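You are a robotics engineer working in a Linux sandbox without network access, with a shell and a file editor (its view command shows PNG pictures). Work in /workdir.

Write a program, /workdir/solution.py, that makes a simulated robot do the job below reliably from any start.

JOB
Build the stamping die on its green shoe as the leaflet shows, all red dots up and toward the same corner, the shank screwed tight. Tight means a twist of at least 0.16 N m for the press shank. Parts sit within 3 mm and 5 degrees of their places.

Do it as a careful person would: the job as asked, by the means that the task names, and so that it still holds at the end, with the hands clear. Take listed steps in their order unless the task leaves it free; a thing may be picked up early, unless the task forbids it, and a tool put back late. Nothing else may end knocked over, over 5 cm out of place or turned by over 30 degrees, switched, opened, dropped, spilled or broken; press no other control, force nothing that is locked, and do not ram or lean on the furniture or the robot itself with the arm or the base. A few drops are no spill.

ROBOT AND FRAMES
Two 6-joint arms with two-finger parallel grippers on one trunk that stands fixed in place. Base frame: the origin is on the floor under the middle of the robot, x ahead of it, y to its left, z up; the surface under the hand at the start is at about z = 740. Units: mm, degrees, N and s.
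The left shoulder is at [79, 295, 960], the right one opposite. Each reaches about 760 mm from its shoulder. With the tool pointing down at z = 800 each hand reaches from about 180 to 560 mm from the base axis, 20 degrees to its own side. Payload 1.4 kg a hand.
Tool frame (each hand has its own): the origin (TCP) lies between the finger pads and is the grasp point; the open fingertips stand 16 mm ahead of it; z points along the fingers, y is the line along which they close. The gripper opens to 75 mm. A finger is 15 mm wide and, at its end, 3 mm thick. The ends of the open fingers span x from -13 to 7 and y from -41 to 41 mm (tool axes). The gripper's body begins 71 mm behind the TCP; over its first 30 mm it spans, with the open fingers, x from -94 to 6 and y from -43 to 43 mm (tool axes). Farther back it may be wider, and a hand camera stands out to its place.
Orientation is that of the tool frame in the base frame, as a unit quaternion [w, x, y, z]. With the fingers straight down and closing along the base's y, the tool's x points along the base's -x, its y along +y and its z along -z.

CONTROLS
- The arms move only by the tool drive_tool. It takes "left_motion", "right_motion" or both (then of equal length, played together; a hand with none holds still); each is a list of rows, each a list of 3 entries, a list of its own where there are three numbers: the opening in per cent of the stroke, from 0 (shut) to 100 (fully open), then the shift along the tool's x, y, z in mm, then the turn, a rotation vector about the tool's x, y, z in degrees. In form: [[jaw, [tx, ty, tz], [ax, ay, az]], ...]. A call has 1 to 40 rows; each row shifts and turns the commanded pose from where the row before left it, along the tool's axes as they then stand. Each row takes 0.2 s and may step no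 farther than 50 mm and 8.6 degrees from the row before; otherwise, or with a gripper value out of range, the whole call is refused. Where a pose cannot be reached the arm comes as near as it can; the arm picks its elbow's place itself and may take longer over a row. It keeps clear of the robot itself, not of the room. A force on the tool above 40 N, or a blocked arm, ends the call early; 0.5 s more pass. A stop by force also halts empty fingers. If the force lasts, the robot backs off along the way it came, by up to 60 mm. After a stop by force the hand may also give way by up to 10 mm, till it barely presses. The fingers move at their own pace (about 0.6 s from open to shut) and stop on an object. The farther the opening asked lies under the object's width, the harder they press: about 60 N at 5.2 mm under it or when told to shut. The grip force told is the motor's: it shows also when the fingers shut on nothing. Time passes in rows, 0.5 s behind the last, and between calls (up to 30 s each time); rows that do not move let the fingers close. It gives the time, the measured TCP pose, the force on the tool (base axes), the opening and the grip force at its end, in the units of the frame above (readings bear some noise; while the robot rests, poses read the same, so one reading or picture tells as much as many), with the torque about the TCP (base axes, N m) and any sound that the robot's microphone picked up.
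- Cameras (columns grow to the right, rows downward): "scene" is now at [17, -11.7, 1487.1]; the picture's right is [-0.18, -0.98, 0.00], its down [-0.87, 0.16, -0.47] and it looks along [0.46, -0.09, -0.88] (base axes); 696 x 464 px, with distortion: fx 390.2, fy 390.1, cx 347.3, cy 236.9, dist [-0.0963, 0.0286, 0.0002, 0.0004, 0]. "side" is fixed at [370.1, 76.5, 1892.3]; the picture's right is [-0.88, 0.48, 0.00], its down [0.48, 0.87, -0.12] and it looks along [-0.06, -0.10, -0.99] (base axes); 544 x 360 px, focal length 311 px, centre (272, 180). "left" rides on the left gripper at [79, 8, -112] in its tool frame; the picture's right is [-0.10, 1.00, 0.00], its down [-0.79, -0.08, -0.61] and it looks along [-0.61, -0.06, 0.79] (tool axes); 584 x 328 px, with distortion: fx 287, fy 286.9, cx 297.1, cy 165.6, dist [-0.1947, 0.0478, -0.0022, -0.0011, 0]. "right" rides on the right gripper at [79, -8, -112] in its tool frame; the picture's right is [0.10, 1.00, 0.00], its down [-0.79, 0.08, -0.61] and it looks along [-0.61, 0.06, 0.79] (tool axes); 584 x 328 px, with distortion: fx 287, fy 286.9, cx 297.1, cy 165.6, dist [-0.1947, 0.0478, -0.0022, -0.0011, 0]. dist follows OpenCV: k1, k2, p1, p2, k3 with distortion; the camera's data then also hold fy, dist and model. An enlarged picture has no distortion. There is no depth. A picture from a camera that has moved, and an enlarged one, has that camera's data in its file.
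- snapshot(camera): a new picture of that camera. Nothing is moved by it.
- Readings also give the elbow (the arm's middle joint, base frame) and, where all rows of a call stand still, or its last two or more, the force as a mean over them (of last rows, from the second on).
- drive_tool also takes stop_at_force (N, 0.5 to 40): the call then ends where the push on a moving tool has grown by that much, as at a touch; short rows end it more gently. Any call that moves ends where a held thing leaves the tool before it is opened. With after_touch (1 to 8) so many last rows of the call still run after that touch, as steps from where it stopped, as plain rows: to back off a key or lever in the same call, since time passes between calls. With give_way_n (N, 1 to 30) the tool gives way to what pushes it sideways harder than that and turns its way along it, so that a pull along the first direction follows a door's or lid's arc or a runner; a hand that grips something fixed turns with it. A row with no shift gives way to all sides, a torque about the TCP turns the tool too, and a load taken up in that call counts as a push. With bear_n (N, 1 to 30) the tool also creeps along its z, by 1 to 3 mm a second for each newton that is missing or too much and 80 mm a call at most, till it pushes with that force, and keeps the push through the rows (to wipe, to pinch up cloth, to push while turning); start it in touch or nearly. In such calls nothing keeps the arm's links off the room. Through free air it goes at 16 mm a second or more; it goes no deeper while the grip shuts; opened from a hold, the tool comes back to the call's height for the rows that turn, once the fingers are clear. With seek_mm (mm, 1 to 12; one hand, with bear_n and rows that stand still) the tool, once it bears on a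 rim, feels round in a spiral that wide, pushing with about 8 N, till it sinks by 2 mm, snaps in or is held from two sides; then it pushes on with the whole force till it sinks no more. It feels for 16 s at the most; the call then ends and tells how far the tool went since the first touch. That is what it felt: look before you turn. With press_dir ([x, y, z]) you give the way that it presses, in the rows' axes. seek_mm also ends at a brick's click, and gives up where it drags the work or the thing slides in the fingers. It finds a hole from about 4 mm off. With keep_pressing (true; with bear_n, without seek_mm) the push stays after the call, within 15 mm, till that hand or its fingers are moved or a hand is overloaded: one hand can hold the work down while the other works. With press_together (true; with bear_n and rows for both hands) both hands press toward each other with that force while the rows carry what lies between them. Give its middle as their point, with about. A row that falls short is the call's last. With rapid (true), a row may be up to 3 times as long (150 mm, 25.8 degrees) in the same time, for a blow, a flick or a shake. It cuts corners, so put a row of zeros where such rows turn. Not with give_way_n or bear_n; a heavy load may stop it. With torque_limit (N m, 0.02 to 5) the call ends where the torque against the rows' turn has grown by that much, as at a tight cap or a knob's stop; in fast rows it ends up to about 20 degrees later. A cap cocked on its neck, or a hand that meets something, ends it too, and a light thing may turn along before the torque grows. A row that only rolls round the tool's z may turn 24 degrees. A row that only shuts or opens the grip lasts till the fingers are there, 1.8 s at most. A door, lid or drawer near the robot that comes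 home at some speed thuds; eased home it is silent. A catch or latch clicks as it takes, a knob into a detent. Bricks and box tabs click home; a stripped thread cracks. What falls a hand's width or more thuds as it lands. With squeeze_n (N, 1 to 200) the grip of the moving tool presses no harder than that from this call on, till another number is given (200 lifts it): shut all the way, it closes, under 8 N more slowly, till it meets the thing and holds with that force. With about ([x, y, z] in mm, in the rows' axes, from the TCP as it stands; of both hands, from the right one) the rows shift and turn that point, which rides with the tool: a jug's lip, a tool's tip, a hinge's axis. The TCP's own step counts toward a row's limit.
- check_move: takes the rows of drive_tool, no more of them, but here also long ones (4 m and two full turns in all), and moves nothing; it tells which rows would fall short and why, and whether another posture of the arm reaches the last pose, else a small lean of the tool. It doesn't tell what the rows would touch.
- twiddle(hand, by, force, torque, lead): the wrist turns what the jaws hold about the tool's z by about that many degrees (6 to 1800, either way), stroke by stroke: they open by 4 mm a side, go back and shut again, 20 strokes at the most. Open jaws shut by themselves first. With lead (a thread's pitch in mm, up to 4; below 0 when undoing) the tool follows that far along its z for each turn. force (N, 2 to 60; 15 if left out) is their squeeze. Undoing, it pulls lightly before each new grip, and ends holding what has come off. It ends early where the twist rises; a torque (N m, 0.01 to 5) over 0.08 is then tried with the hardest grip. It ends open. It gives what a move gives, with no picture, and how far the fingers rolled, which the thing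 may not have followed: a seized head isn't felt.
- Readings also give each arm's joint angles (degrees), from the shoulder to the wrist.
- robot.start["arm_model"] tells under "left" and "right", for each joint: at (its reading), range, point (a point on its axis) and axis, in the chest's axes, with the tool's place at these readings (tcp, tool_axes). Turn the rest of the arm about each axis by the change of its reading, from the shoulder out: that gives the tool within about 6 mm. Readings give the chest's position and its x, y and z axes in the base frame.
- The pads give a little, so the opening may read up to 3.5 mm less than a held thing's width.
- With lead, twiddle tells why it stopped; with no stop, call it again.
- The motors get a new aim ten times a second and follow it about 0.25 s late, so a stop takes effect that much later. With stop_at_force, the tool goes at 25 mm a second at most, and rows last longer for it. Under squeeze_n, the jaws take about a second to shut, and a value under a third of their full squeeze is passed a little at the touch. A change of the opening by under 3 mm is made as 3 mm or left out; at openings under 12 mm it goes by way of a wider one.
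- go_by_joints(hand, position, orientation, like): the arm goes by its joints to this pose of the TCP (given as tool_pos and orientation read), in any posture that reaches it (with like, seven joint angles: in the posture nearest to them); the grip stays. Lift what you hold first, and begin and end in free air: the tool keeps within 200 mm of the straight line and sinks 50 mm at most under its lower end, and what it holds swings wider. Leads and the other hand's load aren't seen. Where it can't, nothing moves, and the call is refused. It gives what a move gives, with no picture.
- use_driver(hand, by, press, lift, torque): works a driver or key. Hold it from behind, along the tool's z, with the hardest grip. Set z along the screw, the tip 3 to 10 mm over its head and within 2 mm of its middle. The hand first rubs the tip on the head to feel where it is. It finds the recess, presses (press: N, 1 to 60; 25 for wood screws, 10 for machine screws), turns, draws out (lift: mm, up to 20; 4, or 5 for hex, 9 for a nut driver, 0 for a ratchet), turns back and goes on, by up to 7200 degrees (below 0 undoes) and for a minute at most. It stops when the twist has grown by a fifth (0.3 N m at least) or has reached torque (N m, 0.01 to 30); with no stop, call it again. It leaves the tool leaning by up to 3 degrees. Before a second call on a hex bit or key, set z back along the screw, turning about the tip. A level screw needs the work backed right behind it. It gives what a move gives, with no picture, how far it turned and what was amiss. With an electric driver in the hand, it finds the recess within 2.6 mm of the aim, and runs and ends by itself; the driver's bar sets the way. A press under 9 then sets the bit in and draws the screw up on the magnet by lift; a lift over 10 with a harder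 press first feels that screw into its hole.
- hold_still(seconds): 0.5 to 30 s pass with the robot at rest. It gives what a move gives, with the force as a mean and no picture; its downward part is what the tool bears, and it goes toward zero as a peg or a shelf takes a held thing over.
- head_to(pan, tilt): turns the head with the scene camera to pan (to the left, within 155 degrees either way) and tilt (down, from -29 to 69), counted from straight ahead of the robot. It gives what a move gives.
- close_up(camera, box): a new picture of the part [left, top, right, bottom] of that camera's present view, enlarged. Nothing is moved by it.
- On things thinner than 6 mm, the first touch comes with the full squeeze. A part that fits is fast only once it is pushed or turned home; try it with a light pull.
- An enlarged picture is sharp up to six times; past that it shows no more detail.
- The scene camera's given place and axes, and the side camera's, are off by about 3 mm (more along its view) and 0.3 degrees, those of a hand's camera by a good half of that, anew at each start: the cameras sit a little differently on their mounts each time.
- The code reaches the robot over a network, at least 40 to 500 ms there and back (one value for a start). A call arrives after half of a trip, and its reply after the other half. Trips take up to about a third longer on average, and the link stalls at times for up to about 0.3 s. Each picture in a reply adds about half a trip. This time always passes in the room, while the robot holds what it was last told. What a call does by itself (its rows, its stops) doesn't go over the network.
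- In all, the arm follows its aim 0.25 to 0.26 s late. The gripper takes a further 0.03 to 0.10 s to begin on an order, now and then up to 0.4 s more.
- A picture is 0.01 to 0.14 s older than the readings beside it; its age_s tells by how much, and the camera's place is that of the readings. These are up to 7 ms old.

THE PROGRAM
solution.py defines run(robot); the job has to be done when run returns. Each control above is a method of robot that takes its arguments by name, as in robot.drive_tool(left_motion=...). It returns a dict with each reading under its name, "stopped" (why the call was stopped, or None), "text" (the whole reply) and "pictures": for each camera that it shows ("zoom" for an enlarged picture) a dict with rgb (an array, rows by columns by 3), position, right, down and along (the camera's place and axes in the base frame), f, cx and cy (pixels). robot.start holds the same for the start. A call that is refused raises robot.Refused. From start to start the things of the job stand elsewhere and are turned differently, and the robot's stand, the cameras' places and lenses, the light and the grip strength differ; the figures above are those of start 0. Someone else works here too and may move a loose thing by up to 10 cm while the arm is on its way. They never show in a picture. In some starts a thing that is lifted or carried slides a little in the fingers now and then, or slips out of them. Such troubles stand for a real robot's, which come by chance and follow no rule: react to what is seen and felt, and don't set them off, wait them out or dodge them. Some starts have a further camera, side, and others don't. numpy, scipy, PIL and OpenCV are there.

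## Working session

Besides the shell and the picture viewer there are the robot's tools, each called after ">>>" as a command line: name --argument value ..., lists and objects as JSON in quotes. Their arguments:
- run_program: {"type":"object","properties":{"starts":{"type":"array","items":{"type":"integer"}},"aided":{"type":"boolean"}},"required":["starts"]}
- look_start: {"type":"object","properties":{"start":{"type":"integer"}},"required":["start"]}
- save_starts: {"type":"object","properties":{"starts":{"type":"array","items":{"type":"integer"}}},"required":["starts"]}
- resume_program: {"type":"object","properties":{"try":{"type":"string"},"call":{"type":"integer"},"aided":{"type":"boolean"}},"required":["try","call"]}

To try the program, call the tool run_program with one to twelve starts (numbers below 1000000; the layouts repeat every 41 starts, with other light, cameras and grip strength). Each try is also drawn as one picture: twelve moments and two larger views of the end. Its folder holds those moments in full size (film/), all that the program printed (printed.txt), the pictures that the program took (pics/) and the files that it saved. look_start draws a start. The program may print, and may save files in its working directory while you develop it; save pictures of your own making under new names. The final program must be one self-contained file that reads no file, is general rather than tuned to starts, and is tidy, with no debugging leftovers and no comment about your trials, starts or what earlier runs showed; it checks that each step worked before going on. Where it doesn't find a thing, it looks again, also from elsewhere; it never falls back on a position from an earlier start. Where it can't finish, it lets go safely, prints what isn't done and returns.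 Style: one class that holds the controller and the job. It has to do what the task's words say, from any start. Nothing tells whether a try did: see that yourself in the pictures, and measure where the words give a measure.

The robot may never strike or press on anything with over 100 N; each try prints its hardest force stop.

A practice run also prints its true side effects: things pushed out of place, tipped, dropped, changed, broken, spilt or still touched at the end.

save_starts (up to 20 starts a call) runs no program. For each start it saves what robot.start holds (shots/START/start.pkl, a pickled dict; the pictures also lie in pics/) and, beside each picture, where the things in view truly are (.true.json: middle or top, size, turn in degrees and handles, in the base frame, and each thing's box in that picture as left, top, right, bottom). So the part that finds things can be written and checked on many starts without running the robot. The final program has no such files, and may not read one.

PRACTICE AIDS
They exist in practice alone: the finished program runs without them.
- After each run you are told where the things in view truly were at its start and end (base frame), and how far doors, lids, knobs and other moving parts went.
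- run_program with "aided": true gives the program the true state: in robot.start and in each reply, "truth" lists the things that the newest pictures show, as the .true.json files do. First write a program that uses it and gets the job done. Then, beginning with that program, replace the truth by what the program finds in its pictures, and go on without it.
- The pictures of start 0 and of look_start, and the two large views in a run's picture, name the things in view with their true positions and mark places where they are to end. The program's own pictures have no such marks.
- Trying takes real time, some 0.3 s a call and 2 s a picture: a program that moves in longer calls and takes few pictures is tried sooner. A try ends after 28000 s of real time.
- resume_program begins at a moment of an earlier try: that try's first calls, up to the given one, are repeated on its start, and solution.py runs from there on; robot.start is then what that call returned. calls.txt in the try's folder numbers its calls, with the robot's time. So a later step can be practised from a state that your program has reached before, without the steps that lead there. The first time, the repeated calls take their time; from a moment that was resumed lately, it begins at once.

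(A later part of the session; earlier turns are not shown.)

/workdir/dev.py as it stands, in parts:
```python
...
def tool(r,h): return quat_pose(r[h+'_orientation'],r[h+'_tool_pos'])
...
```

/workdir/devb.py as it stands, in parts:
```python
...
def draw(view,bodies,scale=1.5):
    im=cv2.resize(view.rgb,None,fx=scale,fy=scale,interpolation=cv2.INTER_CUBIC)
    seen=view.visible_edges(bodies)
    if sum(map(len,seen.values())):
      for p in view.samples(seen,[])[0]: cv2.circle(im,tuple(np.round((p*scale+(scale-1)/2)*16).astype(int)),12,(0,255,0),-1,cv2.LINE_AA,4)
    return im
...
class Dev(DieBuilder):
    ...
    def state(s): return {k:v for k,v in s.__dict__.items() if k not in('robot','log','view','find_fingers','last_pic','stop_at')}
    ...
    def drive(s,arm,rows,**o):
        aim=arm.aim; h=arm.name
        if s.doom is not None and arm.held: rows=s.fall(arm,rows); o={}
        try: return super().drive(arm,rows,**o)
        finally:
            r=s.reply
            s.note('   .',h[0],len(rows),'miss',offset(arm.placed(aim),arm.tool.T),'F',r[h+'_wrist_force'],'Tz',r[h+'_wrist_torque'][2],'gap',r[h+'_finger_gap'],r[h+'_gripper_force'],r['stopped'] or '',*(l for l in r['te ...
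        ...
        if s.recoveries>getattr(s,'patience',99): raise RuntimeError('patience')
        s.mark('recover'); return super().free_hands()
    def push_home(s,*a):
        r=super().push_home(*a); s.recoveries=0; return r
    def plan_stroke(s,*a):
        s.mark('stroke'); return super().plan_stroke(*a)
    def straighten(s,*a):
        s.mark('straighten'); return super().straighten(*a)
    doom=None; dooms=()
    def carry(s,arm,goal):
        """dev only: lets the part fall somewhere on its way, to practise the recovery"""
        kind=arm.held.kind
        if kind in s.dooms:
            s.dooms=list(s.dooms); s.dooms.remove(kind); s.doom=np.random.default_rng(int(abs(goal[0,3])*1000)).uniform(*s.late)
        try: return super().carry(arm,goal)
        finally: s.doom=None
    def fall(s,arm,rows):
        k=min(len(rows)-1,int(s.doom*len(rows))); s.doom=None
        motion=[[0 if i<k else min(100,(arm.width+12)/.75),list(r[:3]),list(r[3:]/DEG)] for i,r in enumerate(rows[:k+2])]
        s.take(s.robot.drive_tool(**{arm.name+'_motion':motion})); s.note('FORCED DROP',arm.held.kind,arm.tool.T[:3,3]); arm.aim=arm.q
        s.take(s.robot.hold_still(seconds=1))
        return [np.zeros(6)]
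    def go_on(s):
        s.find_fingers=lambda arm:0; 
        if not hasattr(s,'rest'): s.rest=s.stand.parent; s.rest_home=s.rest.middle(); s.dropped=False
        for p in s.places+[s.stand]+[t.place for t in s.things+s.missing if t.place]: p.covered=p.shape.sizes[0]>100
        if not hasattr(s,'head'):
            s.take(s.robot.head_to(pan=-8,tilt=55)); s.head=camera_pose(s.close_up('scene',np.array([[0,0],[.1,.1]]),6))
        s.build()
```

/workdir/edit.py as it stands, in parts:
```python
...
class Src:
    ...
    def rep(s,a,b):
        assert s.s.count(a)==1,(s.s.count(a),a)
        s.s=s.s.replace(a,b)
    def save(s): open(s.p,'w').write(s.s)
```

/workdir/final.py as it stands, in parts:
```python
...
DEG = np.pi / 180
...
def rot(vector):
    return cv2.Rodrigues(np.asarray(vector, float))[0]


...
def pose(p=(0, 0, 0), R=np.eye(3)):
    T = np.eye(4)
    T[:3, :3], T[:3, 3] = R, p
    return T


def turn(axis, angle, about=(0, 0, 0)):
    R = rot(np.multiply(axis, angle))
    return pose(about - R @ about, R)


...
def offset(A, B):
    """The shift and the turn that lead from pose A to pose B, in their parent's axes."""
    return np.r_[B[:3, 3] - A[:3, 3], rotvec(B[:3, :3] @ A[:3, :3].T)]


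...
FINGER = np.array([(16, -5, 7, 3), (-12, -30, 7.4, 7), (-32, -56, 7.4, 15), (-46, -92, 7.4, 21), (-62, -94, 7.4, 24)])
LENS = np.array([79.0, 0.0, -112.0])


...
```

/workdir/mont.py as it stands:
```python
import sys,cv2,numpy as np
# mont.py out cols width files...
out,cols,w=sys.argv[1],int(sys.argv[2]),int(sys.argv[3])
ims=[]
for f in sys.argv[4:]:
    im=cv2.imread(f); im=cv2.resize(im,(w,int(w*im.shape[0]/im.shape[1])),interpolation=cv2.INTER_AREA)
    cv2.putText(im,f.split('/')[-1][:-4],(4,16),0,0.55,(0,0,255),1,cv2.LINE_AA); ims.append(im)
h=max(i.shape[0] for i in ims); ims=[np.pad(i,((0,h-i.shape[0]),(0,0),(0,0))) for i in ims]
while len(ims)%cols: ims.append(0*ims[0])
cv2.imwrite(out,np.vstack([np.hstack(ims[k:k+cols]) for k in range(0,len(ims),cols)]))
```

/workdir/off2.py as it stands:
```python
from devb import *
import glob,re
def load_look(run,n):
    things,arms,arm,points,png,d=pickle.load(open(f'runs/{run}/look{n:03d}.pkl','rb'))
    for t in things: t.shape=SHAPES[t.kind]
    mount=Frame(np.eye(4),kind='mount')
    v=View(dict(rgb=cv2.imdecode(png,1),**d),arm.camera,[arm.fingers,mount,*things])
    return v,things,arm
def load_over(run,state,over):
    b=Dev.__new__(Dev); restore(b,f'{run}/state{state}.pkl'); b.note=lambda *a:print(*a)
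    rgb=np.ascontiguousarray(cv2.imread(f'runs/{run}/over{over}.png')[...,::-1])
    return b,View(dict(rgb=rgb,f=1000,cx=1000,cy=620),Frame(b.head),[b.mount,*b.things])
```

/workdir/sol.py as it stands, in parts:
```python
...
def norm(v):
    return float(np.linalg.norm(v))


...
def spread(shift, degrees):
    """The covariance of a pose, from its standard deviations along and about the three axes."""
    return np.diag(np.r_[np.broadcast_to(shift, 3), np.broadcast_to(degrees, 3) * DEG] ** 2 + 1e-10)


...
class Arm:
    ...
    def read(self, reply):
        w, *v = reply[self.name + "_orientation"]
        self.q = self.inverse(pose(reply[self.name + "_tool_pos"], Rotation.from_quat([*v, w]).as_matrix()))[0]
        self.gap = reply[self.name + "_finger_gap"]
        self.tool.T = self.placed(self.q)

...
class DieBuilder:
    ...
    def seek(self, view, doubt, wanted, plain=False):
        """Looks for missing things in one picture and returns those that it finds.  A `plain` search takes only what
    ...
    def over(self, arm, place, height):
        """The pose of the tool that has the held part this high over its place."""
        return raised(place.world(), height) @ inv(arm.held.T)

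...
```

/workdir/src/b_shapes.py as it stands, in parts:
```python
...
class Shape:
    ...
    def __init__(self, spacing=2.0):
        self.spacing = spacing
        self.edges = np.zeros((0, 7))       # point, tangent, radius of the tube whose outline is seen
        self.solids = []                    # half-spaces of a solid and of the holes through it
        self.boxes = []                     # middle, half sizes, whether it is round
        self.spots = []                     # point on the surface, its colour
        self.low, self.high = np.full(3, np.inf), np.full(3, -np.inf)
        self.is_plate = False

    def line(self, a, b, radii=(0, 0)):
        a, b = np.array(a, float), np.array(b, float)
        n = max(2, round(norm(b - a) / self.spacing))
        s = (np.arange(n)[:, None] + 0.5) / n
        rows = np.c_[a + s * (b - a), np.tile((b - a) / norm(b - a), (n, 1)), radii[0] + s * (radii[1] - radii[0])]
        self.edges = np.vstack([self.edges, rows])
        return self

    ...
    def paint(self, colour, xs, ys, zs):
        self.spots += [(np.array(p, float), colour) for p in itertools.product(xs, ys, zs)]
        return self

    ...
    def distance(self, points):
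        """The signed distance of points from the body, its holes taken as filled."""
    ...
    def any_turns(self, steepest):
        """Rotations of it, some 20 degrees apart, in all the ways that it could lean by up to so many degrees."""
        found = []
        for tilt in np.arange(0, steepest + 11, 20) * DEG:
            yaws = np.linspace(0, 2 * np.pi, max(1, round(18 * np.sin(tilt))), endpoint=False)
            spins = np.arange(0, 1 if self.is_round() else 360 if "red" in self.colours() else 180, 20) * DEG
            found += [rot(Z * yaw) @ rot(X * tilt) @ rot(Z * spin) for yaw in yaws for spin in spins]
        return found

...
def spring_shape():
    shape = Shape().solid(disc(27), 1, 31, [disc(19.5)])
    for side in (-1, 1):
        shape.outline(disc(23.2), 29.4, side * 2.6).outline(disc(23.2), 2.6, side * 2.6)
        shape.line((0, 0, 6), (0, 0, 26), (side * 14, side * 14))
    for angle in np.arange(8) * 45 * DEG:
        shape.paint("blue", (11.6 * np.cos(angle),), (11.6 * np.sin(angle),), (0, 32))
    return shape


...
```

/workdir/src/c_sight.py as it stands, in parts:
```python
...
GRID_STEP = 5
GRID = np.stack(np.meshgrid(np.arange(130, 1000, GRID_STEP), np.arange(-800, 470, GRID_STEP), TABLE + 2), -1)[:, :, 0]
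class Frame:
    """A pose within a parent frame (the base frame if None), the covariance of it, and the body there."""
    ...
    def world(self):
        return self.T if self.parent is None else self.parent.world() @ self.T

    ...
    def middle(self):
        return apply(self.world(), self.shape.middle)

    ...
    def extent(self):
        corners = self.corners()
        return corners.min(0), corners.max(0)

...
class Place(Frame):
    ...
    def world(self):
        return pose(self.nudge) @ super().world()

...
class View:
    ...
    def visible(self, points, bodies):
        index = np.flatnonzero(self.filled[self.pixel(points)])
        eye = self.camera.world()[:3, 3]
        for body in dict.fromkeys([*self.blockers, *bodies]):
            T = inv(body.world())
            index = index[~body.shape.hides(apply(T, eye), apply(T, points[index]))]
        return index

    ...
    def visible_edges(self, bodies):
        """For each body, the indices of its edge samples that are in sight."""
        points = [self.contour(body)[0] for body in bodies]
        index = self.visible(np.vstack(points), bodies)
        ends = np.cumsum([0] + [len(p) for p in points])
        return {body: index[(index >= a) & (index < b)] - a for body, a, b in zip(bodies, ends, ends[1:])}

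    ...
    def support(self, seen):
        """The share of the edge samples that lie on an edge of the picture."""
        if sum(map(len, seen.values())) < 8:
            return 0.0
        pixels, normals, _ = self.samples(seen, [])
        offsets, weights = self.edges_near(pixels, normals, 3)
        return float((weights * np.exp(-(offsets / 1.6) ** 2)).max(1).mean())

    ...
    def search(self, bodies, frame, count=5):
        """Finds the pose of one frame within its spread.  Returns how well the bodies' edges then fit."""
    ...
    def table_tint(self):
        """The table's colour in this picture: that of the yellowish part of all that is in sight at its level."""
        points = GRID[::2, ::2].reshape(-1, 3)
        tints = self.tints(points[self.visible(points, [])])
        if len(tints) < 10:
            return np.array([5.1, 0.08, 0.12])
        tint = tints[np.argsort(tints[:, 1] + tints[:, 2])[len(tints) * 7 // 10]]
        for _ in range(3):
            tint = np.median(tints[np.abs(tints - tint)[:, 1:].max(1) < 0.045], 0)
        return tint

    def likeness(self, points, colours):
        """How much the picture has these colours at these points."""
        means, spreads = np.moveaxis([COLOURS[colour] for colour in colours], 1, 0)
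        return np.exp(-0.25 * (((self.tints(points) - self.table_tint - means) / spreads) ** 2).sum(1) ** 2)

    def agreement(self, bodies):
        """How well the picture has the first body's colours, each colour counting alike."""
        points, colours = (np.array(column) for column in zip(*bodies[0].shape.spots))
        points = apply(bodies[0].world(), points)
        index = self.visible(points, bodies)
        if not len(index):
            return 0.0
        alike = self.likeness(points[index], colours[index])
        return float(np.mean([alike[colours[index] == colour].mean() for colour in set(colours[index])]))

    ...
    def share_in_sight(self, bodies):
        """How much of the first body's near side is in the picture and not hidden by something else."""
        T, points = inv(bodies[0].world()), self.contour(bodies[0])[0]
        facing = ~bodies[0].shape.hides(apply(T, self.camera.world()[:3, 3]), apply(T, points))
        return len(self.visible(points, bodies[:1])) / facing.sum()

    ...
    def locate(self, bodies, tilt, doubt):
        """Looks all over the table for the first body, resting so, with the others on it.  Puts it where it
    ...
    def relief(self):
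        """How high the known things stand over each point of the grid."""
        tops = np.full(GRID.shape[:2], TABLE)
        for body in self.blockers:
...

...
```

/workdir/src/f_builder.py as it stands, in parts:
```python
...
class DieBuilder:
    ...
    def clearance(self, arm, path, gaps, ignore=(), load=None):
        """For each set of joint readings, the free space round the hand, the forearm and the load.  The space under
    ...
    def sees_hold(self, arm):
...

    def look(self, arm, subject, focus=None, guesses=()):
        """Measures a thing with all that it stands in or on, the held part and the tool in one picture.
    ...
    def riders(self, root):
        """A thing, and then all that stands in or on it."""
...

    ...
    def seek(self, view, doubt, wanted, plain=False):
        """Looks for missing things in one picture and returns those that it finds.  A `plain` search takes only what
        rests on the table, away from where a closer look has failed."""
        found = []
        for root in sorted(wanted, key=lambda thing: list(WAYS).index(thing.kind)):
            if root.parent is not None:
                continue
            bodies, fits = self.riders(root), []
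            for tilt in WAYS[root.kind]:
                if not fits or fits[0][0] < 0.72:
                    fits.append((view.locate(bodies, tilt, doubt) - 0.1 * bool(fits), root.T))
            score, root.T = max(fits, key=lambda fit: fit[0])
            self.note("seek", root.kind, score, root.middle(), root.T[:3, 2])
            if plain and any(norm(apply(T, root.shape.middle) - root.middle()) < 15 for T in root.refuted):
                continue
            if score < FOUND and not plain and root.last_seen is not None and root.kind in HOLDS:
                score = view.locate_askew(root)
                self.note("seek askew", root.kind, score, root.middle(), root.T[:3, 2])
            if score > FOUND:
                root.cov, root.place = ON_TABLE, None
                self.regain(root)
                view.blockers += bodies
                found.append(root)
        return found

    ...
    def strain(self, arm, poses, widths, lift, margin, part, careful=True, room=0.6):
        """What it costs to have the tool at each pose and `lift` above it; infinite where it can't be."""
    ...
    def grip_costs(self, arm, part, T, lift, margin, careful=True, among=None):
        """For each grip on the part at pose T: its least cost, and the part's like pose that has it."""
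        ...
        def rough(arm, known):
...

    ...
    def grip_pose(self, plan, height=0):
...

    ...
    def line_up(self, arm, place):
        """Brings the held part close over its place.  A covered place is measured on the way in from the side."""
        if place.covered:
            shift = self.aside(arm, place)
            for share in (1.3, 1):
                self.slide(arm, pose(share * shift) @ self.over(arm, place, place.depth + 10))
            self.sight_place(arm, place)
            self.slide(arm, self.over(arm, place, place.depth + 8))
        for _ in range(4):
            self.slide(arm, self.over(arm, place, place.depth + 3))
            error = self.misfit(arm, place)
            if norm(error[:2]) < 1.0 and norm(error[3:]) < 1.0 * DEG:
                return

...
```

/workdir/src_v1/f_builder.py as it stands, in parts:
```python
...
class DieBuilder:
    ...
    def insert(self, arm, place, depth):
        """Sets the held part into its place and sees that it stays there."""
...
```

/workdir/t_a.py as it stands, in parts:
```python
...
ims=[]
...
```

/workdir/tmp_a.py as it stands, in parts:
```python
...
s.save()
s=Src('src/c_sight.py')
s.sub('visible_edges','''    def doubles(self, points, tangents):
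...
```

```bash
cd /workdir && grep -v '   \. ' runs/048_start62/log.txt | cut -c1-150 | head -90
```

```text
 441.2 MARK recover 315
 446.9 seek spring 0.59 [ 536.98 -194.62  756.  ] [0. 0. 1.]
 446.9 MARK spring 326
 446.9 plan spring 0.35 None None
 456.6   look 117 spring [0.39 0.39 0.56] f 599 rel [0.06 -0.13 0.06 | -0.02 -0.02 0.00] FAILED
 456.6 SETBACK the spring isn't where it was
 456.6 MARK recover 328
 462.4 seek spring 0.49 [ 537.15 -194.75  756.  ] [0. 0. 1.]
 462.4 seek spring 0.49 [ 537.15 -194.75  756.  ] [0. 0. 1.]
 473.4 seek spring 0.42 [ 539.08 -194.18  754.2 ] [-0.97  0.23  0.  ]
 473.4 seek askew spring 0.46 [ 539.14 -196.72  755.89] [ 0.98 -0.21 -0.02]
 473.4 seek spring 0.49 [ 537.15 -194.75  756.  ] [0. 0. 1.]
 473.4 seek askew spring 0.58 [ 534.75 -193.97  759.  ] [0.3  0.01 0.96]
 479.6   look 119 spring [0.45 0.45 0.11] f 697 rel [-0.04 -0.05 0.03 | -0.02 0.00 -0.00] FAILED
 479.6 SETBACK the spring isn't where it was
 479.6 MARK recover 342
 486.0 seek spring 0.39 [ 537.21 -194.7   756.  ] [0. 0. 1.]
 486.0 seek spring 0.39 [ 537.21 -194.7   756.  ] [0. 0. 1.]
 496.6 seek spring 0.34 [ 538.92 -192.58  754.2 ] [ 0.98 -0.21  0.  ]
 496.6 seek askew spring 0.47 [ 538.87 -202.55  761.66] [-0.14 -0.44  0.89]
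 496.6 seek spring 0.39 [ 537.21 -194.7   756.  ] [0. 0. 1.]
 496.6 seek askew spring 0.58 [ 538.8  -195.01  758.79] [ 0.8  -0.22 -0.55]
 502.5   look 121 spring [0.48 0.48 0.21] f 560 rel [-0.02 0.03 0.02 | -0.01 0.00 -0.00] FAILED
 502.5 SETBACK the spring isn't where it was
 502.5 MARK recover 356
 509.3 seek spring 0.39 [ 537.14 -194.71  756.  ] [0. 0. 1.]
 509.3 seek spring 0.39 [ 537.14 -194.71  756.  ] [0. 0. 1.]
 520.5 seek spring 0.44 [ 539.03 -193.37  754.2 ] [ 0.97 -0.23  0.  ]
 520.5 seek askew spring 0.45 [ 539.01 -197.15  755.81] [ 0.98 -0.22 -0.02]
 520.5 seek spring 0.39 [ 537.14 -194.71  756.  ] [0. 0. 1.]
 520.5 seek askew spring 0.55 [ 536.18 -194.51  758.97] [-0.13  0.12  0.98]
 526.6   look 123 spring [0.5  0.5  0.54] f 752 rel [-11.56 16.62 10.61 | -3.29 -3.54 0.11] 
 526.6 MARK spring 370
 526.6 plan spring 0.48 None None
 531.9   look 124 spring [0.41 0.41 0.32] f 641 rel [0.24 -0.36 0.08 | -0.05 -0.05 -0.04] FAILED
 531.9 SETBACK the spring isn't where it was
 531.9 MARK recover 372
 537.1 seek spring 0.38 [ 537.17 -194.64  756.  ] [0. 0. 1.]
 537.1 seek spring 0.38 [ 537.17 -194.64  756.  ] [0. 0. 1.]
 547.9 seek spring 0.43 [ 539.  -191.9  754.2] [ 0.97 -0.26  0.  ]
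 547.9 seek askew spring 0.47 [ 539.12 -196.62  756.08] [-0.98  0.2   0.  ]
 547.9 seek spring 0.38 [ 537.17 -194.64  756.  ] [0. 0. 1.]
 547.9 seek askew spring 0.44 [ 537.8  -194.79  759.06] [-0.27  0.13  0.95]
 555.0 seek spring 0.00 [  0.   0. 756.] [0. 0. 1.]
 555.0 seek askew spring 0.00 [  0.   0. 756.] [0. 0. 1.]
 558.3 seek spring 0.00 [  0.   0. 756.] [0. 0. 1.]
 558.3 seek askew spring 0.00 [  0.   0. 756.] [0. 0. 1.]
 562.1 seek spring 0.00 [  0.   0. 756.] [0. 0. 1.]
 562.1 seek askew spring 0.00 [  0.   0. 756.] [0. 0. 1.]
 575.7 seek spring 0.00 [  0.   0. 756.] [0. 0. 1.]
 575.7 seek askew spring 0.00 [  0.   0. 756.] [0. 0. 1.]
 586.7 seek spring 0.00 [  0.   0. 756.] [0. 0. 1.]
 586.7 seek askew spring 0.00 [  0.   0. 756.] [0. 0. 1.]
 589.5 seek spring 0.00 [  0.   0. 756.] [0. 0. 1.]
 589.5 seek askew spring 0.00 [  0.   0. 756.] [0. 0. 1.]
 593.1 seek spring 0.43 [ 541.7  -195.25  754.2 ] [ 0.97 -0.25  0.  ]
 593.1 seek askew spring 0.46 [ 532.54 -196.9   760.71] [ 0.49 -0.3   0.81]
 606.2 seek spring 0.00 [  0.   0. 756.] [0. 0. 1.]
 606.2 seek askew spring 0.00 [  0.   0. 756.] [0. 0. 1.]
 616.5 seek spring 0.07 [ 646.47 -621.19  754.2 ] [-0.72  0.69  0.  ]
 616.5 seek askew spring 0.00 [ 646.47 -621.19  754.2 ] [-0.72  0.69  0.  ]
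 619.4 seek spring 0.33 [ 542.45 -196.03  754.2 ] [-0.87  0.49  0.  ]
 619.4 seek askew spring 0.44 [ 537.11 -199.18  758.32] [ 0.94  0.2  -0.27]
 619.4 MARK spring 408
 619.4 plan spring 2.92 None None
 624.5   look 136 spring [0.72 0.72 0.8 ] f 605 rel [-1.41 -3.68 -5.91 | 0.34 0.59 -0.17] 
 626.1   look 137 spring [0.72 0.72 0.52] f 572 rel [-0.20 -0.36 -0.12 | 0.06 0.01 -0.05] 
 628.5   look 138 spring [0.66 0.66 0.07] f 657 rel [-0.08 0.81 0.25 | 0.29 -0.14 -0.04] 
 629.6   look 139 spring [0.67 0.67 0.04] f 662 rel [0.05 -0.20 -0.43 | -0.10 -0.04 -0.02] 
 633.0   hold 140 spring 0.87 [0.15 0.18 -0.13 | 0.05 -0.20 -0.05]
 638.4   hold 141 spring 0.77 [0.05 -0.02 0.09 | 0.10 0.30 -0.10]
 639.5   hold 142 spring 0.79 [0.02 -0.03 0.35 | -0.15 0.46 0.15]
 639.5   look 142 shoe [0.88 0.88 0.  ] f 229 rel [0.67 2.41 3.06 | 0.98 -0.13 0.49] 
 641.4   hold 143 spring 0.82 [-0.21 0.11 -0.59 | 0.01 -2.07 -0.01]
 641.4   look 143 shoe [0.86 0.86 0.  ] f 442 rel [-0.21 0.21 0.00 | 0.15 -0.14 -0.49] 
 641.4 error [0.68 0.40 75.70 | 1.85 -0.67 -0.19]
 642.6   hold 144 spring 0.81 [-0.03 -0.00 0.01 | 0.00 -0.04 -0.00]
 642.6   look 144 shoe [0.86 0.86 0.  ] f 438 rel [1.51 0.50 -0.03 | 0.10 -0.17 -0.51] 
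 642.6 error [0.69 -1.75 74.82 | 0.24 -0.09 -0.61]
 643.8   hold 145 spring 0.80 [0.08 0.03 -0.05 | -0.03 -0.03 0.03]
 643.8   look 145 shoe [0.88 0.88 0.  ] f 438 rel [-0.16 -0.31 -0.00 | -0.01 0.11 -0.02] 
 643.8 error [-0.43 0.06 74.66 | -0.14 0.02 -0.27]
 645.8   hold 146 spring 0.78 [-0.08 0.00 0.06 | 0.00 0.22 -0.00]
 645.8   look 146 shoe [0.87 0.87 0.  ] f 438 rel [-1.32 -0.54 0.13 | 0.09 0.11 0.21] 
 645.8 error [-0.71 1.33 66.59 | -0.06 0.15 0.37]
 650.1   hold 147 spring 0.79 [0.35 -0.01 0.03 | 0.15 1.36 -0.15]
 650.1   look 147 shoe [0.86 0.86 1.  ] f 652 rel [-0.45 0.97 -0.06 | 0.16 0.11 0.39] 
 650.1 error [0.98 2.31 -0.71 | -0.76 0.13 0.37]
 653.9   look 148 spring [0.75 0.63 0.37] f 461 rel [1.42 -0.44 -0.64 | -0.15 0.01 -0.11] 
 653.9 error [0.70 0.19 -0.12 | 0.06 0.05 0.00]
```

```bash
cd /workdir && cat > t_b.py <<'EOF'
from off2 import *
import sys
def parts(v,root):
    bodies=[root]
    low, high = root.extent()
    ring = GRID[((GRID > low - 16) & (GRID < high + 16))[..., :2].all(2)]
    ring = ring[np.abs(root.distance(ring) - 11) < 5]
    ring = ring[v.visible(ring, bodies)]
    return np.array([v.support(v.visible_edges(bodies)), v.agreement(bodies), v.likeness(ring, ["shade"]).mean() if len(ring) else 0, v.share_in_sight(bodies)])
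files=[]
for n in map(int,sys.argv[2:]):
    v,things,arm=load_look(sys.argv[1],n)
    v.blockers=[b for b in v.blockers if not (b.kind=='spring' and abs(b.middle()[0]-538)<25 and abs(b.middle()[1]+195)<25)]
    root=Frame(np.eye(4),kind='spring')
    for tilt in WAYS['spring']:
        sc=v.locate([root],tilt,spread((2, 2, 6), (1.5, 1.5, 0)))
        T=root.T; root.cov=ON_TABLE+spread((2, 2, 6), (1.5, 1.5, 0)); v.search([root],root)
        print(n,tilt,round(sc,2),parts(v,root),root.middle(),root.T[:3,2])
    cv2.imwrite(f'/tmp/l{n}.png',draw(v,[root])[...,::-1])
EOF
OMP_NUM_THREADS=1 python3 t_b.py 048_start62 118 120 122 125 132 135 && python3 mont.py /tmp/m.png 3 560 /tmp/l118.png /tmp/l120.png /tmp/l122.png /tmp/l125.png /tmp/l132.png /tmp/l135.png
```

```text
118 [0. 0. 0.] 0.35 [0.5  0.66 0.71 1.  ] [ 538.56 -202.03  761.07] [-0.06  0.05  1.  ]
118 [90.  0.  0.] 0.52 [0.76 0.38 0.69 1.  ] [ 539.08 -194.06  752.38] [-0.97  0.23  0.  ]
120 [0. 0. 0.] 0.3 [0.53 0.63 0.77 1.  ] [ 535.41 -200.83  756.93] [ 0.   -0.04  1.  ]
120 [90.  0.  0.] 0.44 [0.82 0.07 0.94 1.  ] [ 538.95 -192.55  751.7 ] [ 0.98 -0.21 -0.03]
122 [0. 0. 0.] 0.43 [0.51 0.38 0.69 1.  ] [ 541.63 -199.57  756.59] [ 0.04 -0.    1.  ]
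122 [90.  0.  0.] 0.54 [0.73 0.44 0.69 1.  ] [ 539.06 -193.56  751.56] [ 0.98 -0.22 -0.  ]
125 [0. 0. 0.] 0.36 [0.49 0.37 0.7  1.  ] [ 542.08 -197.83  755.44] [0.01 0.02 1.  ]
125 [90.  0.  0.] 0.53 [0.74 0.41 0.7  1.  ] [ 539.03 -192.8   751.42] [ 0.97 -0.23  0.  ]
132 [0. 0. 0.] 0.34 [0.52 0.69 0.67 0.91] [ 527.45 -199.23  768.45] [ 0.   -0.04  1.  ]
132 [90.  0.  0.] 0.53 [0.76 0.36 0.95 0.88] [ 542.04 -195.21  745.74] [ 0.97 -0.23 -0.05]
135 [0. 0. 0.] 0.47 [0.53 0.77 0.85 0.85] [ 541.4  -202.19  751.96] [-0.01  0.02  1.  ]
135 [90.  0.  0.] 0.43 [0.76 0.1  0.88 0.82] [ 542.05 -196.69  752.22] [-0.87  0.5  -0.02]
```

View /tmp/m.png

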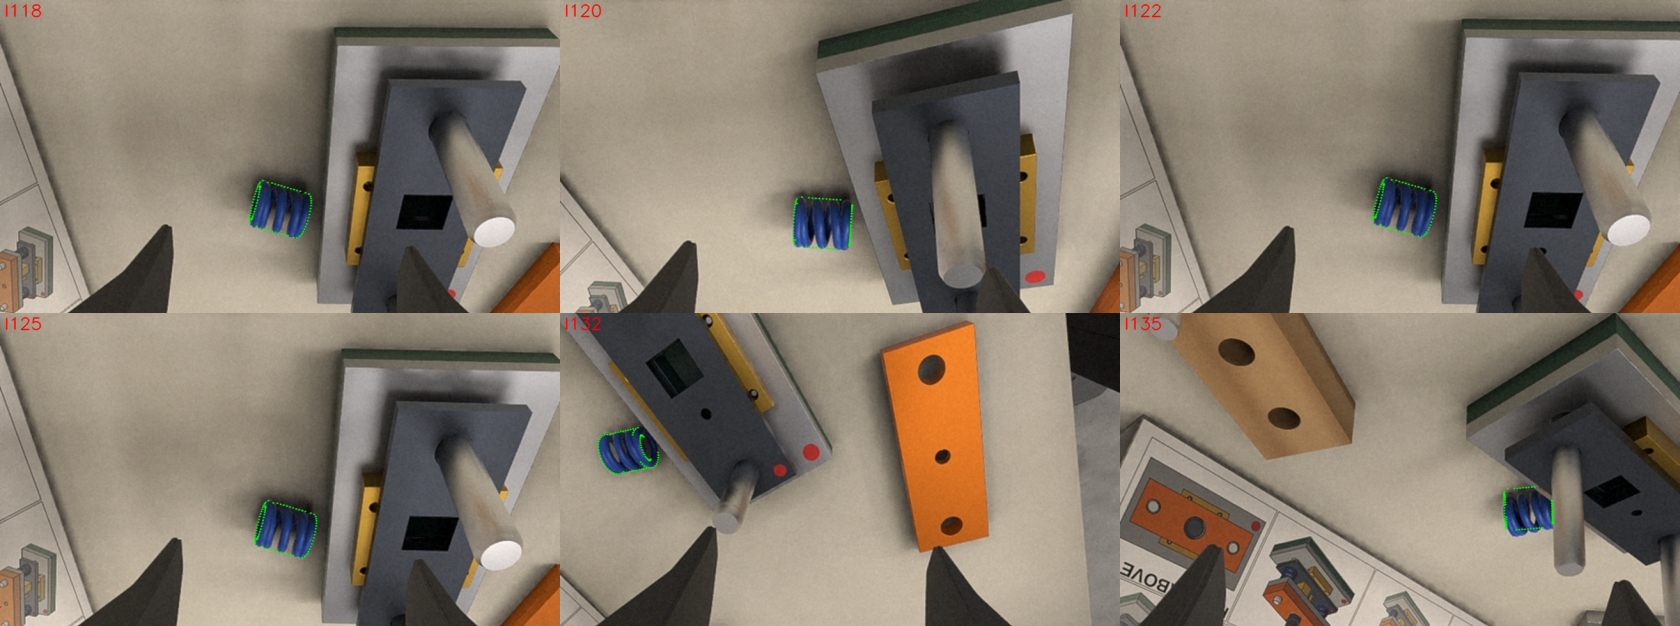

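```bash
cd /workdir && cat > /tmp/e1.py <<'EOF'
import sys; sys.path.insert(0,'/workdir')
from edit import Src
s=Src('src/b_shapes.py')
s.rep('''(11.6 * np.sin(angle),), (0, 32))''','''(11.6 * np.sin(angle),), (2.6, 29.4))''')
s.rep('''        self.spots = []                     # point on the surface, its colour''','''        self.spots = []                     # point on or just under the surface, its colour''')
s.save()
s=Src('src/c_sight.py')
s.rep('''        index = self.visible(points, bodies)
        if not len(index):
            return 0.0
''','''        rays = self.camera.world()[:3, 3] - points
        index = self.visible(points + 3 * rays / np.linalg.norm(rays, axis=1, keepdims=True), bodies)
        if not len(index):
            return 0.0
''')
s.save()
s=Src('src/f_builder.py')
s.rep('''            bodies, fits = self.riders(root), []
''','''            bodies, fits, unusual = self.riders(root), [], 0.1 if root.last_seen is None else 0.04
''')
s.rep('''- 0.1 * bool(fits), root.T))''','''- unusual * bool(fits), root.T))''')
s.save()
EOF
python3 /tmp/e1.py && python3 build.py && OMP_NUM_THREADS=1 python3 t_a.py && OMP_NUM_THREADS=1 python3 t_b.py 048_start62 118 120 122 125 132 135; ls *.py | tr '\n' ' '; cat sv.py; ls shots | head -50
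```

```text
2154 lines
045_start62 spring [0. 0. 0.] 0.58 [ 537.2 -194.7  756. ]
045_start62 spring [90.  0.  0.] 0.59 [ 539.56 -195.41  754.2 ]
askew 0.6904859373840107 [ 535.03 -194.08  758.89] [0.28 0.02 0.96] 1.3545331954956055 [ 464.55 -213.81  758.11] [ 558.63 -444.09  756.86]
045_start69 spring [0. 0. 0.] 0.45 [ 565.61 -315.36  756.  ]
045_start69 spring [90.  0.  0.] 0.41 [ 561.67 -312.74  754.2 ]
askew 0.8540130405527471 [ 559.3  -309.81  762.04] [ 0.58 -0.51  0.63] 1.134833574295044 [ 454.43 -125.8   755.66] [ 599.95 -432.1   754.88]
118 [0. 0. 0.] 0.35 [0.5  0.65 0.71 1.  ] [ 538.56 -202.03  761.07] [-0.06  0.05  1.  ]
118 [90.  0.  0.] 0.71 [0.76 0.87 0.69 1.  ] [ 539.08 -194.06  752.38] [-0.97  0.23  0.  ]
120 [0. 0. 0.] 0.31 [0.53 0.59 0.77 1.  ] [ 535.41 -200.83  756.93] [ 0.   -0.04  1.  ]
120 [90.  0.  0.] 0.78 [0.82 0.9  0.94 1.  ] [ 538.95 -192.55  751.7 ] [ 0.98 -0.21 -0.03]
122 [0. 0. 0.] 0.41 [0.51 0.33 0.69 1.  ] [ 541.63 -199.57  756.59] [ 0.04 -0.    1.  ]
122 [90.  0.  0.] 0.69 [0.73 0.86 0.69 1.  ] [ 539.06 -193.56  751.56] [ 0.98 -0.22 -0.  ]
125 [0. 0. 0.] 0.37 [0.49 0.34 0.7  1.  ] [ 542.08 -197.83  755.44] [0.01 0.02 1.  ]
125 [90.  0.  0.] 0.7 [0.74 0.84 0.7  1.  ] [ 539.03 -192.8   751.42] [ 0.97 -0.23  0.  ]
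132 [0. 0. 0.] 0.36 [0.52 0.63 0.67 0.91] [ 527.45 -199.23  768.45] [ 0.   -0.04  1.  ]
132 [90.  0.  0.] 0.67 [0.76 0.77 0.95 0.88] [ 541.65 -195.26  746.31] [-0.97  0.23  0.05]
135 [0. 0. 0.] 0.43 [0.53 0.66 0.85 0.85] [ 541.4  -202.19  751.96] [-0.01  0.02  1.  ]
135 [90.  0.  0.] 0.64 [0.76 0.66 0.88 0.82] [ 542.05 -196.69  752.22] [-0.87  0.5  -0.02]
build.py c1.py c2.py c3.py c4.py dev.py devb.py edit.py final.py hj.py hp.py kin.py ko.py ko2.py lg.py m1.py m2.py m3.py meas.py mo.py mont.py off.py off2.py pl.py q1.py q10.py q11.py q12.py q13.py q14.py q15.py q2.py q3.py q4.py q5.py q6.py q7.py q8.py q9.py sc.py se.py sim.py sol.py solution.py sv.py t1.py t2.py t_106.py t_70.py t_a.py t_b.py tmp_a.py tools_list.py vis.py wrap_build.py wrap_dev.py from devb import *
import glob
RUNS=sorted(glob.glob('runs/01[56]_start*/survey.pkl'))
def load(f):
    d=pickle.load(open(f,'rb')); rgb,T=d['scene']
    c=(1050,700) if rgb.shape[1]==2100 else (950,750)
    seen={(t['name'],tuple(t['centre'])):t for t in d['truth']}
    mount=Frame(np.eye(4),kind='mount')
    v=View(dict(rgb=rgb,f=1000,cx=c[0],cy=c[1]),Frame(T),[mount])
    hands=[]
    for p,pic,C,Tl,gap in d['hand']:
        fi=Frame(Tl); fi.shape=hand_shape(gap)
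        hands.append(View(pic,Frame(C),[mount,fi]))
    return v,hands,list(seen.values())
0
1
10
11
12
13
14
15
16
17
18
19
2
3
4
5
6
7
8
85
9
```

```bash
cd /workdir && cat > t_reg.py <<'EOF'
from off2 import *
import sys,os
from multiprocessing import Pool
def one(d):
    run=os.path.basename(d)
    sts=sorted(int(re.search(r'state(\d+)',f).group(1)) for f in glob.glob(d+'/state*.pkl'))
    ovs=sorted(int(re.search(r'over(\d+)',f).group(1)) for f in glob.glob(d+'/over*.png'))
    st=[s for s in sts if s>=ovs[0]][0]
    b,v=load_over(run,st,ovs[0])
    ref=[(t.kind,t.middle()) for t in b.things if t.parent is None]
    scores=[]
    b.note=lambda *a: scores.append((a[1],a[2]))
    b.missing,b.things=b.things+b.missing,[]
    v.blockers=[b.mount]
    b.seek(v,0,[t for t in b.missing if not t.place],plain=True)
    bad=[(t.kind,t.middle()) for t in b.things if t.parent is None and min([norm(p-t.middle()) for k,p in ref if k==t.kind]+[999])>12]
    return run,' '.join(f'{k[:3]}{s:.2f}'.replace('0.','') for k,s in scores),bad,[t.kind for t in b.missing]
with Pool(8) as p:
    for r in p.imap(one,sorted(glob.glob('runs/039_*')+glob.glob('runs/043_*')+glob.glob('runs/045_*'))): print(*r)
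EOF
nproc; OMP_NUM_THREADS=1 python3 t_reg.py 2>&1 | tail -32
```

```text
2
039_start20 lea68 blo79 sho87 top91 pun80 str88 ins86 squ78 gui90 gui77 spr86 spr84 res90 sha63 [] []
039_start21 lea80 blo85 sho81 top91 pun84 str85 ins85 squ73 gui81 gui77 spr88 spr84 res90 sha54 [] ['shank']
039_start22 lea86 blo78 sho83 top89 pun85 str20 ins83 squ75 gui88 gui75 spr91 spr87 res88 sha73 [] ['stripper']
039_start23 lea66 blo76 sho76 top86 pun74 str86 ins83 squ79 gui85 gui78 spr89 spr83 res91 sha63 [] []
039_start24 lea93 blo83 sho86 top91 pun77 str92 ins86 squ73 gui84 gui57 spr89 spr79 res91 sha59 [] []
039_start25 lea89 blo80 sho85 top89 pun75 str84 ins78 squ65 gui89 gui71 spr86 spr83 res93 sha72 [] []
039_start26 lea72 blo75 sho70 top80 pun70 str74 ins82 squ66 gui78 gui62 spr84 spr83 res89 sha75 [] []
039_start85 lea83 blo80 sho80 top93 pun86 str86 ins80 squ81 gui85 gui77 spr88 spr87 res89 sha75 [] []
043_start123 lea78 blo82 sho82 top93 pun78 str90 ins84 squ67 gui85 gui65 spr87 spr85 res91 sha76 [] []
043_start130 lea82 blo79 sho84 top90 pun82 str89 ins79 squ76 gui86 gui68 spr87 spr82 res89 sha67 [] []
043_start137 lea67 blo76 sho80 top85 pun66 str79 ins84 squ83 gui74 gui66 spr87 spr81 res90 sha64 [] []
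043_start27 lea67 blo73 sho78 top83 pun80 str78 ins78 squ72 gui86 gui85 spr87 spr87 res90 sha79 [] []
043_start28 lea77 blo85 sho84 top88 pun83 str89 ins86 squ67 gui94 gui77 spr87 spr86 res91 sha81 [] []
043_start29 lea74 blo80 sho80 top90 pun84 str80 ins86 squ80 gui87 gui80 spr82 spr82 res92 sha65 [] []
043_start30 lea59 blo83 sho78 top87 pun78 str67 ins77 squ78 gui74 gui70 spr85 spr83 res91 sha67 [] []
043_start63 lea93 blo77 sho80 top86 pun83 str61 ins79 squ69 gui81 gui75 spr90 spr90 res87 sha71 [] []
043_start65 lea83 blo82 sho87 top92 pun74 str93 ins84 squ79 gui84 gui37 spr89 spr80 res93 sha68 [] ['guide']
043_start66 lea90 blo80 sho85 top87 pun80 str89 ins78 squ65 gui89 gui72 spr85 spr79 res92 sha62 [] []
045_start104 lea79 blo77 sho79 top91 pun84 str69 ins76 squ73 gui85 gui79 spr90 spr89 res88 sha68 [] []
045_start106 lea82 blo82 sho85 top90 pun78 str92 ins88 squ74 gui84 gui57 spr89 spr80 res92 sha63 [] []
045_start107 lea74 blo75 sho84 top88 pun74 str84 ins81 squ66 gui87 gui74 spr85 spr84 res92 sha71 [] []
045_start61 lea71 blo68 sho78 top82 pun70 str70 ins85 squ73 gui86 gui77 spr88 spr84 res88 sha59 [] []
045_start62 lea77 blo79 sho78 top89 pun75 str79 ins85 squ72 gui79 gui78 spr88 spr85 res89 sha57 [] []
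045_start64 lea92 blo79 sho81 top89 pun82 str90 ins83 squ82 gui85 gui82 spr86 spr85 res92 sha53 [] ['shank']
045_start68 lea94 blo81 sho84 top93 pun83 str87 ins81 squ72 gui90 gui87 spr88 spr88 res91 sha79 [] []
045_start69 lea86 blo84 sho83 top87 pun80 str89 ins84 squ60 gui92 gui80 spr91 spr90 res91 sha78 [] []
045_start70 lea60 blo81 sho81 top89 pun87 str82 ins85 squ79 gui87 gui78 spr88 spr83 res90 sha62 [] []
045_start71 lea78 blo84 sho83 top89 pun83 str69 ins77 squ80 gui85 gui78 spr85 spr81 res92 sha72 [] []
```

>>> resume_program --try "045_start62" --call 314

```text
start 62: the program ran to its end; ended at 555 s after 81 calls; force stops 0; side effects: none; picture: runs/049_start62/film.png
truly, at the start (base frame, mm): die shoe middle [465.0, -211.0, 756.0], turned -84.0 degrees; die insert middle [580.0, -218.0, 750.0], turned 8.0 degrees; guide pillar middle [591.0, -371.0, 802.0], turned -112.0 degrees; strip guide middle [452.0, -354.0, 747.0], turned -68.0 degrees; die spring middle [563.0, -129.0, 756.0], turned 93.0 degrees; guide pillar middle [573.0, -417.0, 802.0], turned -112.0 degrees; strip guide middle [340.0, 74.0, 747.0], turned -164.0 degrees; die spring middle [628.0, -614.0, 756.0], turned 96.0 degrees; stripper plate middle [370.0, 207.0, 744.0], turned -84.0 degrees; punch plate middle [556.0, 58.0, 746.0], turned -44.0 degrees; round punch middle [554.0, -463.0, 775.0], turned -112.0 degrees; square punch middle [315.0, -481.0, 769.0], turned -34.0 degrees; top plate middle [335.0, -98.0, 749.0], turned 82.0 degrees; press shank middle [418.0, -682.0, 753.0], turned -47.0 degrees; shank rest middle [430.0, -540.0, 745.0], turned -90.0 degrees; tool block middle [563.0, -440.0, 755.0], turned -112.0 degrees
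truly, at the end (base frame, mm): die shoe middle [465.0, -211.0, 756.0], turned -84.0 degrees; die insert middle [464.0, -210.0, 764.0], turned -84.0 degrees; guide pillar middle [471.0, -267.0, 802.0], turned 14.0 degrees; strip guide middle [436.0, -214.0, 771.0], turned -84.0 degrees; die spring middle [471.0, -267.0, 802.0], turned 170.0 degrees; guide pillar middle [459.0, -153.0, 802.0], turned -11.0 degrees; strip guide middle [493.0, -208.0, 771.0], turned -84.0 degrees; die spring middle [459.0, -152.0, 802.0], turned -170.0 degrees; stripper plate middle [465.0, -210.0, 782.0], turned -84.0 degrees; punch plate middle [556.0, 58.0, 746.0], turned -44.0 degrees; round punch middle [553.0, -463.0, 775.0], turned -111.0 degrees; square punch middle [315.0, -481.0, 769.0], turned -34.0 degrees; top plate middle [335.0, -98.0, 749.0], turned 82.0 degrees; press shank middle [418.0, -682.0, 753.0], turned -47.0 degrees; tool block middle [562.0, -440.0, 755.0], turned -111.0 degrees; shank rest middle [430.0, -540.0, 745.0], turned -90.0 degrees
Setback: the spring isn't where it was.
EXC
```

```bash
cd /workdir && python3 - <<'EOF'
import re
s=open('devb.py').read()
a=s.index("    doom=None; dooms=()"); b=s.index("    def go_on(s):")
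s=s[:a]+s[b:]
s=s.replace("        if s.doom is not None and arm.held: rows=s.fall(arm,rows); o={}\n","")
open('devb.py','w').write(s)
EOF
python3 build.py; awk 'length>120{print FILENAME":"FNR": "length": "$0}' src/*.py | grep -v 'self.note'; cat build.py
```

```text
2154 lines
src/b_shapes.py:205: 123:     return shape.paint("paper", (-144, 144), (-180, -90, 0, 90, 180), (0,)).paint("paper", (120,), (-190, -120, -50), (0,))
src/c_sight.py:140: 126:             flow = (R.T[None, :2] - (local[:, :2] / local[:, 2:])[..., None] * R.T[2]) * (self.f / local[:, 2])[:, None, None]
src/c_sight.py:221: 123:         ticks = [np.arange(-n, n + 1) * step / max(r, 1e-6) for r, n in zip(reach, (2.8 * reach / step + 0.4).astype(int))]
src/c_sight.py:321: 121:         bar.T = max((T @ turn(X, angle * DEG, bar.shape.middle) for angle in (90, -90)), key=lambda rolled: rolled[2, 2])
src/c_sight.py:415: 121:         """The pose, turned so, in which a body that shows at this point comes to lie on the table or on known things."""
src/c_sight.py:418: 126:         cells = np.clip((points[..., :2] - GRID[0, 0, :2]) / GRID_STEP + 0.5, 0, np.array(relief.shape[::-1]) - 1).astype(int)
src/c_sight.py:424: 122:         """Looks for a body that leans on known things or lies on them.  Puts it where it fits best and tells how well."""
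src/e_hand.py:20: 121:         for a, b in (((5, 0, 15.3), (-2.5, 0, 15.3)), ((-7.2, 0, 13), (-21.4, 0, -5)), ((-21.4, 0, -5), (-40.2, 0, -35)),
src/e_hand.py:103: 121:         R = rot(Z * (np.arctan2(T[1, long], T[0, long]) + yaw * DEG)) @ rot(X * roll * DEG) @ rot(Y * (180 - tilt) * DEG)
src/f_builder.py:143: 123:                 free[near] = np.minimum(free[near], body.distance(probes[near]) - np.broadcast_to(radii, near.shape)[near])
src/f_builder.py:481: 124:                 free = np.minimum(self.clearance(arm, q[same], gaps, [part]), np.maximum(off_body / 2, off_body - 10) - 1.5)
src/f_builder.py:552: 121:         onward = rough(self.right, costs + 10 * unseen + self.grip_costs(self.right, part, goal, place.depth + 15, 3)[0])
src/f_builder.py:582: 122:                 total = onward[k] + picking[index] + sum(self.strain(arm, pose(s * ways[k]) @ poses[index], widths[index],
src/f_builder.py:637: 124:             if not self.look(arm, part) or norm(offset(arm.tool.T, self.grip_pose(plan)) * [0.7, 0.7, 1, 30, 30, 30]) < 1.2:
src/f_builder.py:755: 127:         if not (self.sees_hold(arm) if place.covered else self.look(arm, place.parent, place) or self.look(arm, place.root())):
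import glob
src=''.join(open(f).read() for f in sorted(glob.glob('/workdir/src/*.py')))
open('/workdir/sol.py','w').write(src)
print(len(src.splitlines()),'lines')
import re
t=open('/workdir/sol.py').read()
t=re.sub(r'^ *self\.note\(.*\n','',t,flags=re.M)
t=t.replace('''    def note(self, *what):
        pass

''','')
t=t.replace('\n\n\n\ndef camera_pose','\n\n\ndef camera_pose')
assert 'note' not in t
compile(t,'final','exec')
open('/workdir/final.py','w').write(t)
```

```bash
cd /workdir && cat > /tmp/e1.py <<'EOF'
import sys; sys.path.insert(0,'/workdir')
from edit import Src
s=Src('src/b_shapes.py')
s.rep('''    return shape.paint("paper", (-144, 144), (-180, -90, 0, 90, 180), (0,)).paint("paper", (120,), (-190, -120, -50), (0,))''',
'''    shape.paint("paper", (-144, 144), (-180, -90, 0, 90, 180), (0,))
    return shape.paint("paper", (120,), (-190, -120, -50), (0,))''')
s.save()
s=Src('src/c_sight.py')
s.rep('''            flow = (R.T[None, :2] - (local[:, :2] / local[:, 2:])[..., None] * R.T[2]) * (self.f / local[:, 2])[:, None, None]
''','''            depth = local[:, 2, None, None]
            flow = (R.T[None, :2] - local[:, :2, None] / depth * R.T[2]) * self.f / depth
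''')
s.rep('''        ticks = [np.arange(-n, n + 1) * step / max(r, 1e-6) for r, n in zip(reach, (2.8 * reach / step + 0.4).astype(int))]
''','''        counts = (2.8 * reach / step + 0.4).astype(int)
        ticks = [np.arange(-n, n + 1) * step / max(r, 1e-6) for r, n in zip(reach, counts)]
''')
s.rep('''        bar.T = max((T @ turn(X, angle * DEG, bar.shape.middle) for angle in (90, -90)), key=lambda rolled: rolled[2, 2])
''','''        rolls = [T @ turn(X, angle * DEG, bar.shape.middle) for angle in (90, -90)]
        bar.T = max(rolls, key=lambda rolled: rolled[2, 2])
''')
s.rep('''"""The pose, turned so, in which a body that shows at this point comes to lie on the table or on known things."""''',
'''"""The pose, turned so, in which a body that shows at this point lies on the table or on known things."""''')
s.rep('''        cells = np.clip((points[..., :2] - GRID[0, 0, :2]) / GRID_STEP + 0.5, 0, np.array(relief.shape[::-1]) - 1).astype(int)
''','''        cells = (points[..., :2] - GRID[0, 0, :2]) / GRID_STEP + 0.5
        cells = np.clip(cells, 0, np.array(relief.shape[::-1]) - 1).astype(int)
''')
s.rep('''"""Looks for a body that leans on known things or lies on them.  Puts it where it fits best and tells how well."""''',
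'''"""Looks for a body that leans or lies on known things.  Puts it where it fits best and tells how well."""''')
s.save()
s=Src('src/e_hand.py')
s.rep('''        for a, b in (((5, 0, 15.3), (-2.5, 0, 15.3)), ((-7.2, 0, 13), (-21.4, 0, -5)), ((-21.4, 0, -5), (-40.2, 0, -35)),
                     ((7.4, 2.27, 12), (7.4, 5.84, -8)), ((7.4, 7.1, -14), (7.4, 21.7, -49))):
            shape.line(*[(x, side * (gap / 2 + y), z) for x, y, z in (a, b)])
''','''        for ends in FINGER_EDGES:
            shape.line(*[(x, side * (gap / 2 + y), z) for x, y, z in ends])
''')
s.rep('''LENS = np.array([79.0, 0.0, -112.0])
''','''# The ends of its edges that the camera sees, with y counted from its pad.
FINGER_EDGES = [((5, 0, 15.3), (-2.5, 0, 15.3)), ((-7.2, 0, 13), (-21.4, 0, -5)), ((-21.4, 0, -5), (-40.2, 0, -35)),
                ((7.4, 2.27, 12), (7.4, 5.84, -8)), ((7.4, 7.1, -14), (7.4, 21.7, -49))]
LENS = np.array([79.0, 0.0, -112.0])
''')
s.rep('''    found = []
    for yaw, roll, tilt in itertools.product(range(0, 360, 10), (-10, 0, 10), range(-30, 61, 10)):
        R = rot(Z * (np.arctan2(T[1, long], T[0, long]) + yaw * DEG)) @ rot(X * roll * DEG) @ rot(Y * (180 - tilt) * DEG)
''','''    heading, found = np.arctan2(T[1, long], T[0, long]), []
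    for yaw, roll, tilt in itertools.product(range(0, 360, 10), (-10, 0, 10), range(-30, 61, 10)):
        R = rot(Z * (heading + yaw * DEG)) @ rot(X * roll * DEG) @ rot(Y * (180 - tilt) * DEG)
''')
s.save()
s=Src('src/f_builder.py')
s.rep('''                free[near] = np.minimum(free[near], body.distance(probes[near]) - np.broadcast_to(radii, near.shape)[near])
''','''                room = body.distance(probes[near]) - np.broadcast_to(radii, near.shape)[near]
                free[near] = np.minimum(free[near], room)
''')
s.rep('''                free = np.minimum(self.clearance(arm, q[same], gaps, [part]), np.maximum(off_body / 2, off_body - 10) - 1.5)
''','''                off_body = np.maximum(off_body / 2, off_body - 10) - 1.5
                free = np.minimum(self.clearance(arm, q[same], gaps, [part]), off_body)
''')
s.rep('''        onward = rough(self.right, costs + 10 * unseen + self.grip_costs(self.right, part, goal, place.depth + 15, 3)[0])
''','''        placing = self.grip_costs(self.right, part, goal, place.depth + 15, 3)[0]
        onward = rough(self.right, costs + 10 * unseen + placing)
''')
s.rep('''                total = onward[k] + picking[index] + sum(self.strain(arm, pose(s * ways[k]) @ poses[index], widths[index],
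                                                                     50, 0, part) for s in (0.33, 0.67, 1)) / 3
''','''                dragging = [self.strain(arm, pose(share * ways[k]) @ poses[index], widths[index], 50, 0, part)
                            for share in (0.33, 0.67, 1)]
                total = onward[k] + picking[index] + np.mean(dragging, 0)
''')
s.rep('''        for _ in range(3):
            if not self.look(arm, part) or norm(offset(arm.tool.T, self.grip_pose(plan)) * [0.7, 0.7, 1, 30, 30, 30]) < 1.2:
''','''        weights = [0.7, 0.7, 1, 30, 30, 30]
        for _ in range(3):
            if not self.look(arm, part) or norm(offset(arm.tool.T, self.grip_pose(plan)) * weights) < 1.2:
''')
s.rep('''        if not (self.sees_hold(arm) if place.covered else self.look(arm, place.parent, place) or self.look(arm, place.root())):
''','''        if place.covered:
            made_out = self.sees_hold(arm)
        else:
            made_out = self.look(arm, place.parent, place) or self.look(arm, place.root())
        if not made_out:
''')
s.save()
EOF
python3 /tmp/e1.py && python3 build.py && awk 'length>120{print FILENAME":"FNR": "length": "$0}' final.py; OMP_NUM_THREADS=1 python3 t_a.py && cp -r src src_v6 && ./res.sh && cat solution.py
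```

```text
2170 lines
045_start62 spring [0. 0. 0.] 0.58 [ 537.2 -194.7  756. ]
045_start62 spring [90.  0.  0.] 0.59 [ 539.56 -195.41  754.2 ]
askew 0.6904859373840107 [ 535.03 -194.08  758.89] [0.28 0.02 0.96] 1.1212728023529053 [ 464.55 -213.81  758.11] [ 558.63 -444.09  756.86]
045_start69 spring [0. 0. 0.] 0.45 [ 565.61 -315.36  756.  ]
045_start69 spring [90.  0.  0.] 0.41 [ 561.67 -312.74  754.2 ]
askew 0.8540130405527471 [ 559.3  -309.81  762.04] [ 0.58 -0.51  0.63] 1.041212797164917 [ 454.43 -125.8   755.66] [ 599.95 -432.1   754.88]
import sys
sys.path.insert(0,'/workdir')
from devb import *
def run(robot):
    b=Dev(robot)
    b.stop_at=''
    try: b.build()
    except Exception: b.note(traceback.format_exc()); print('EXC')
    b.note('real',time.time()-b.t0)
```

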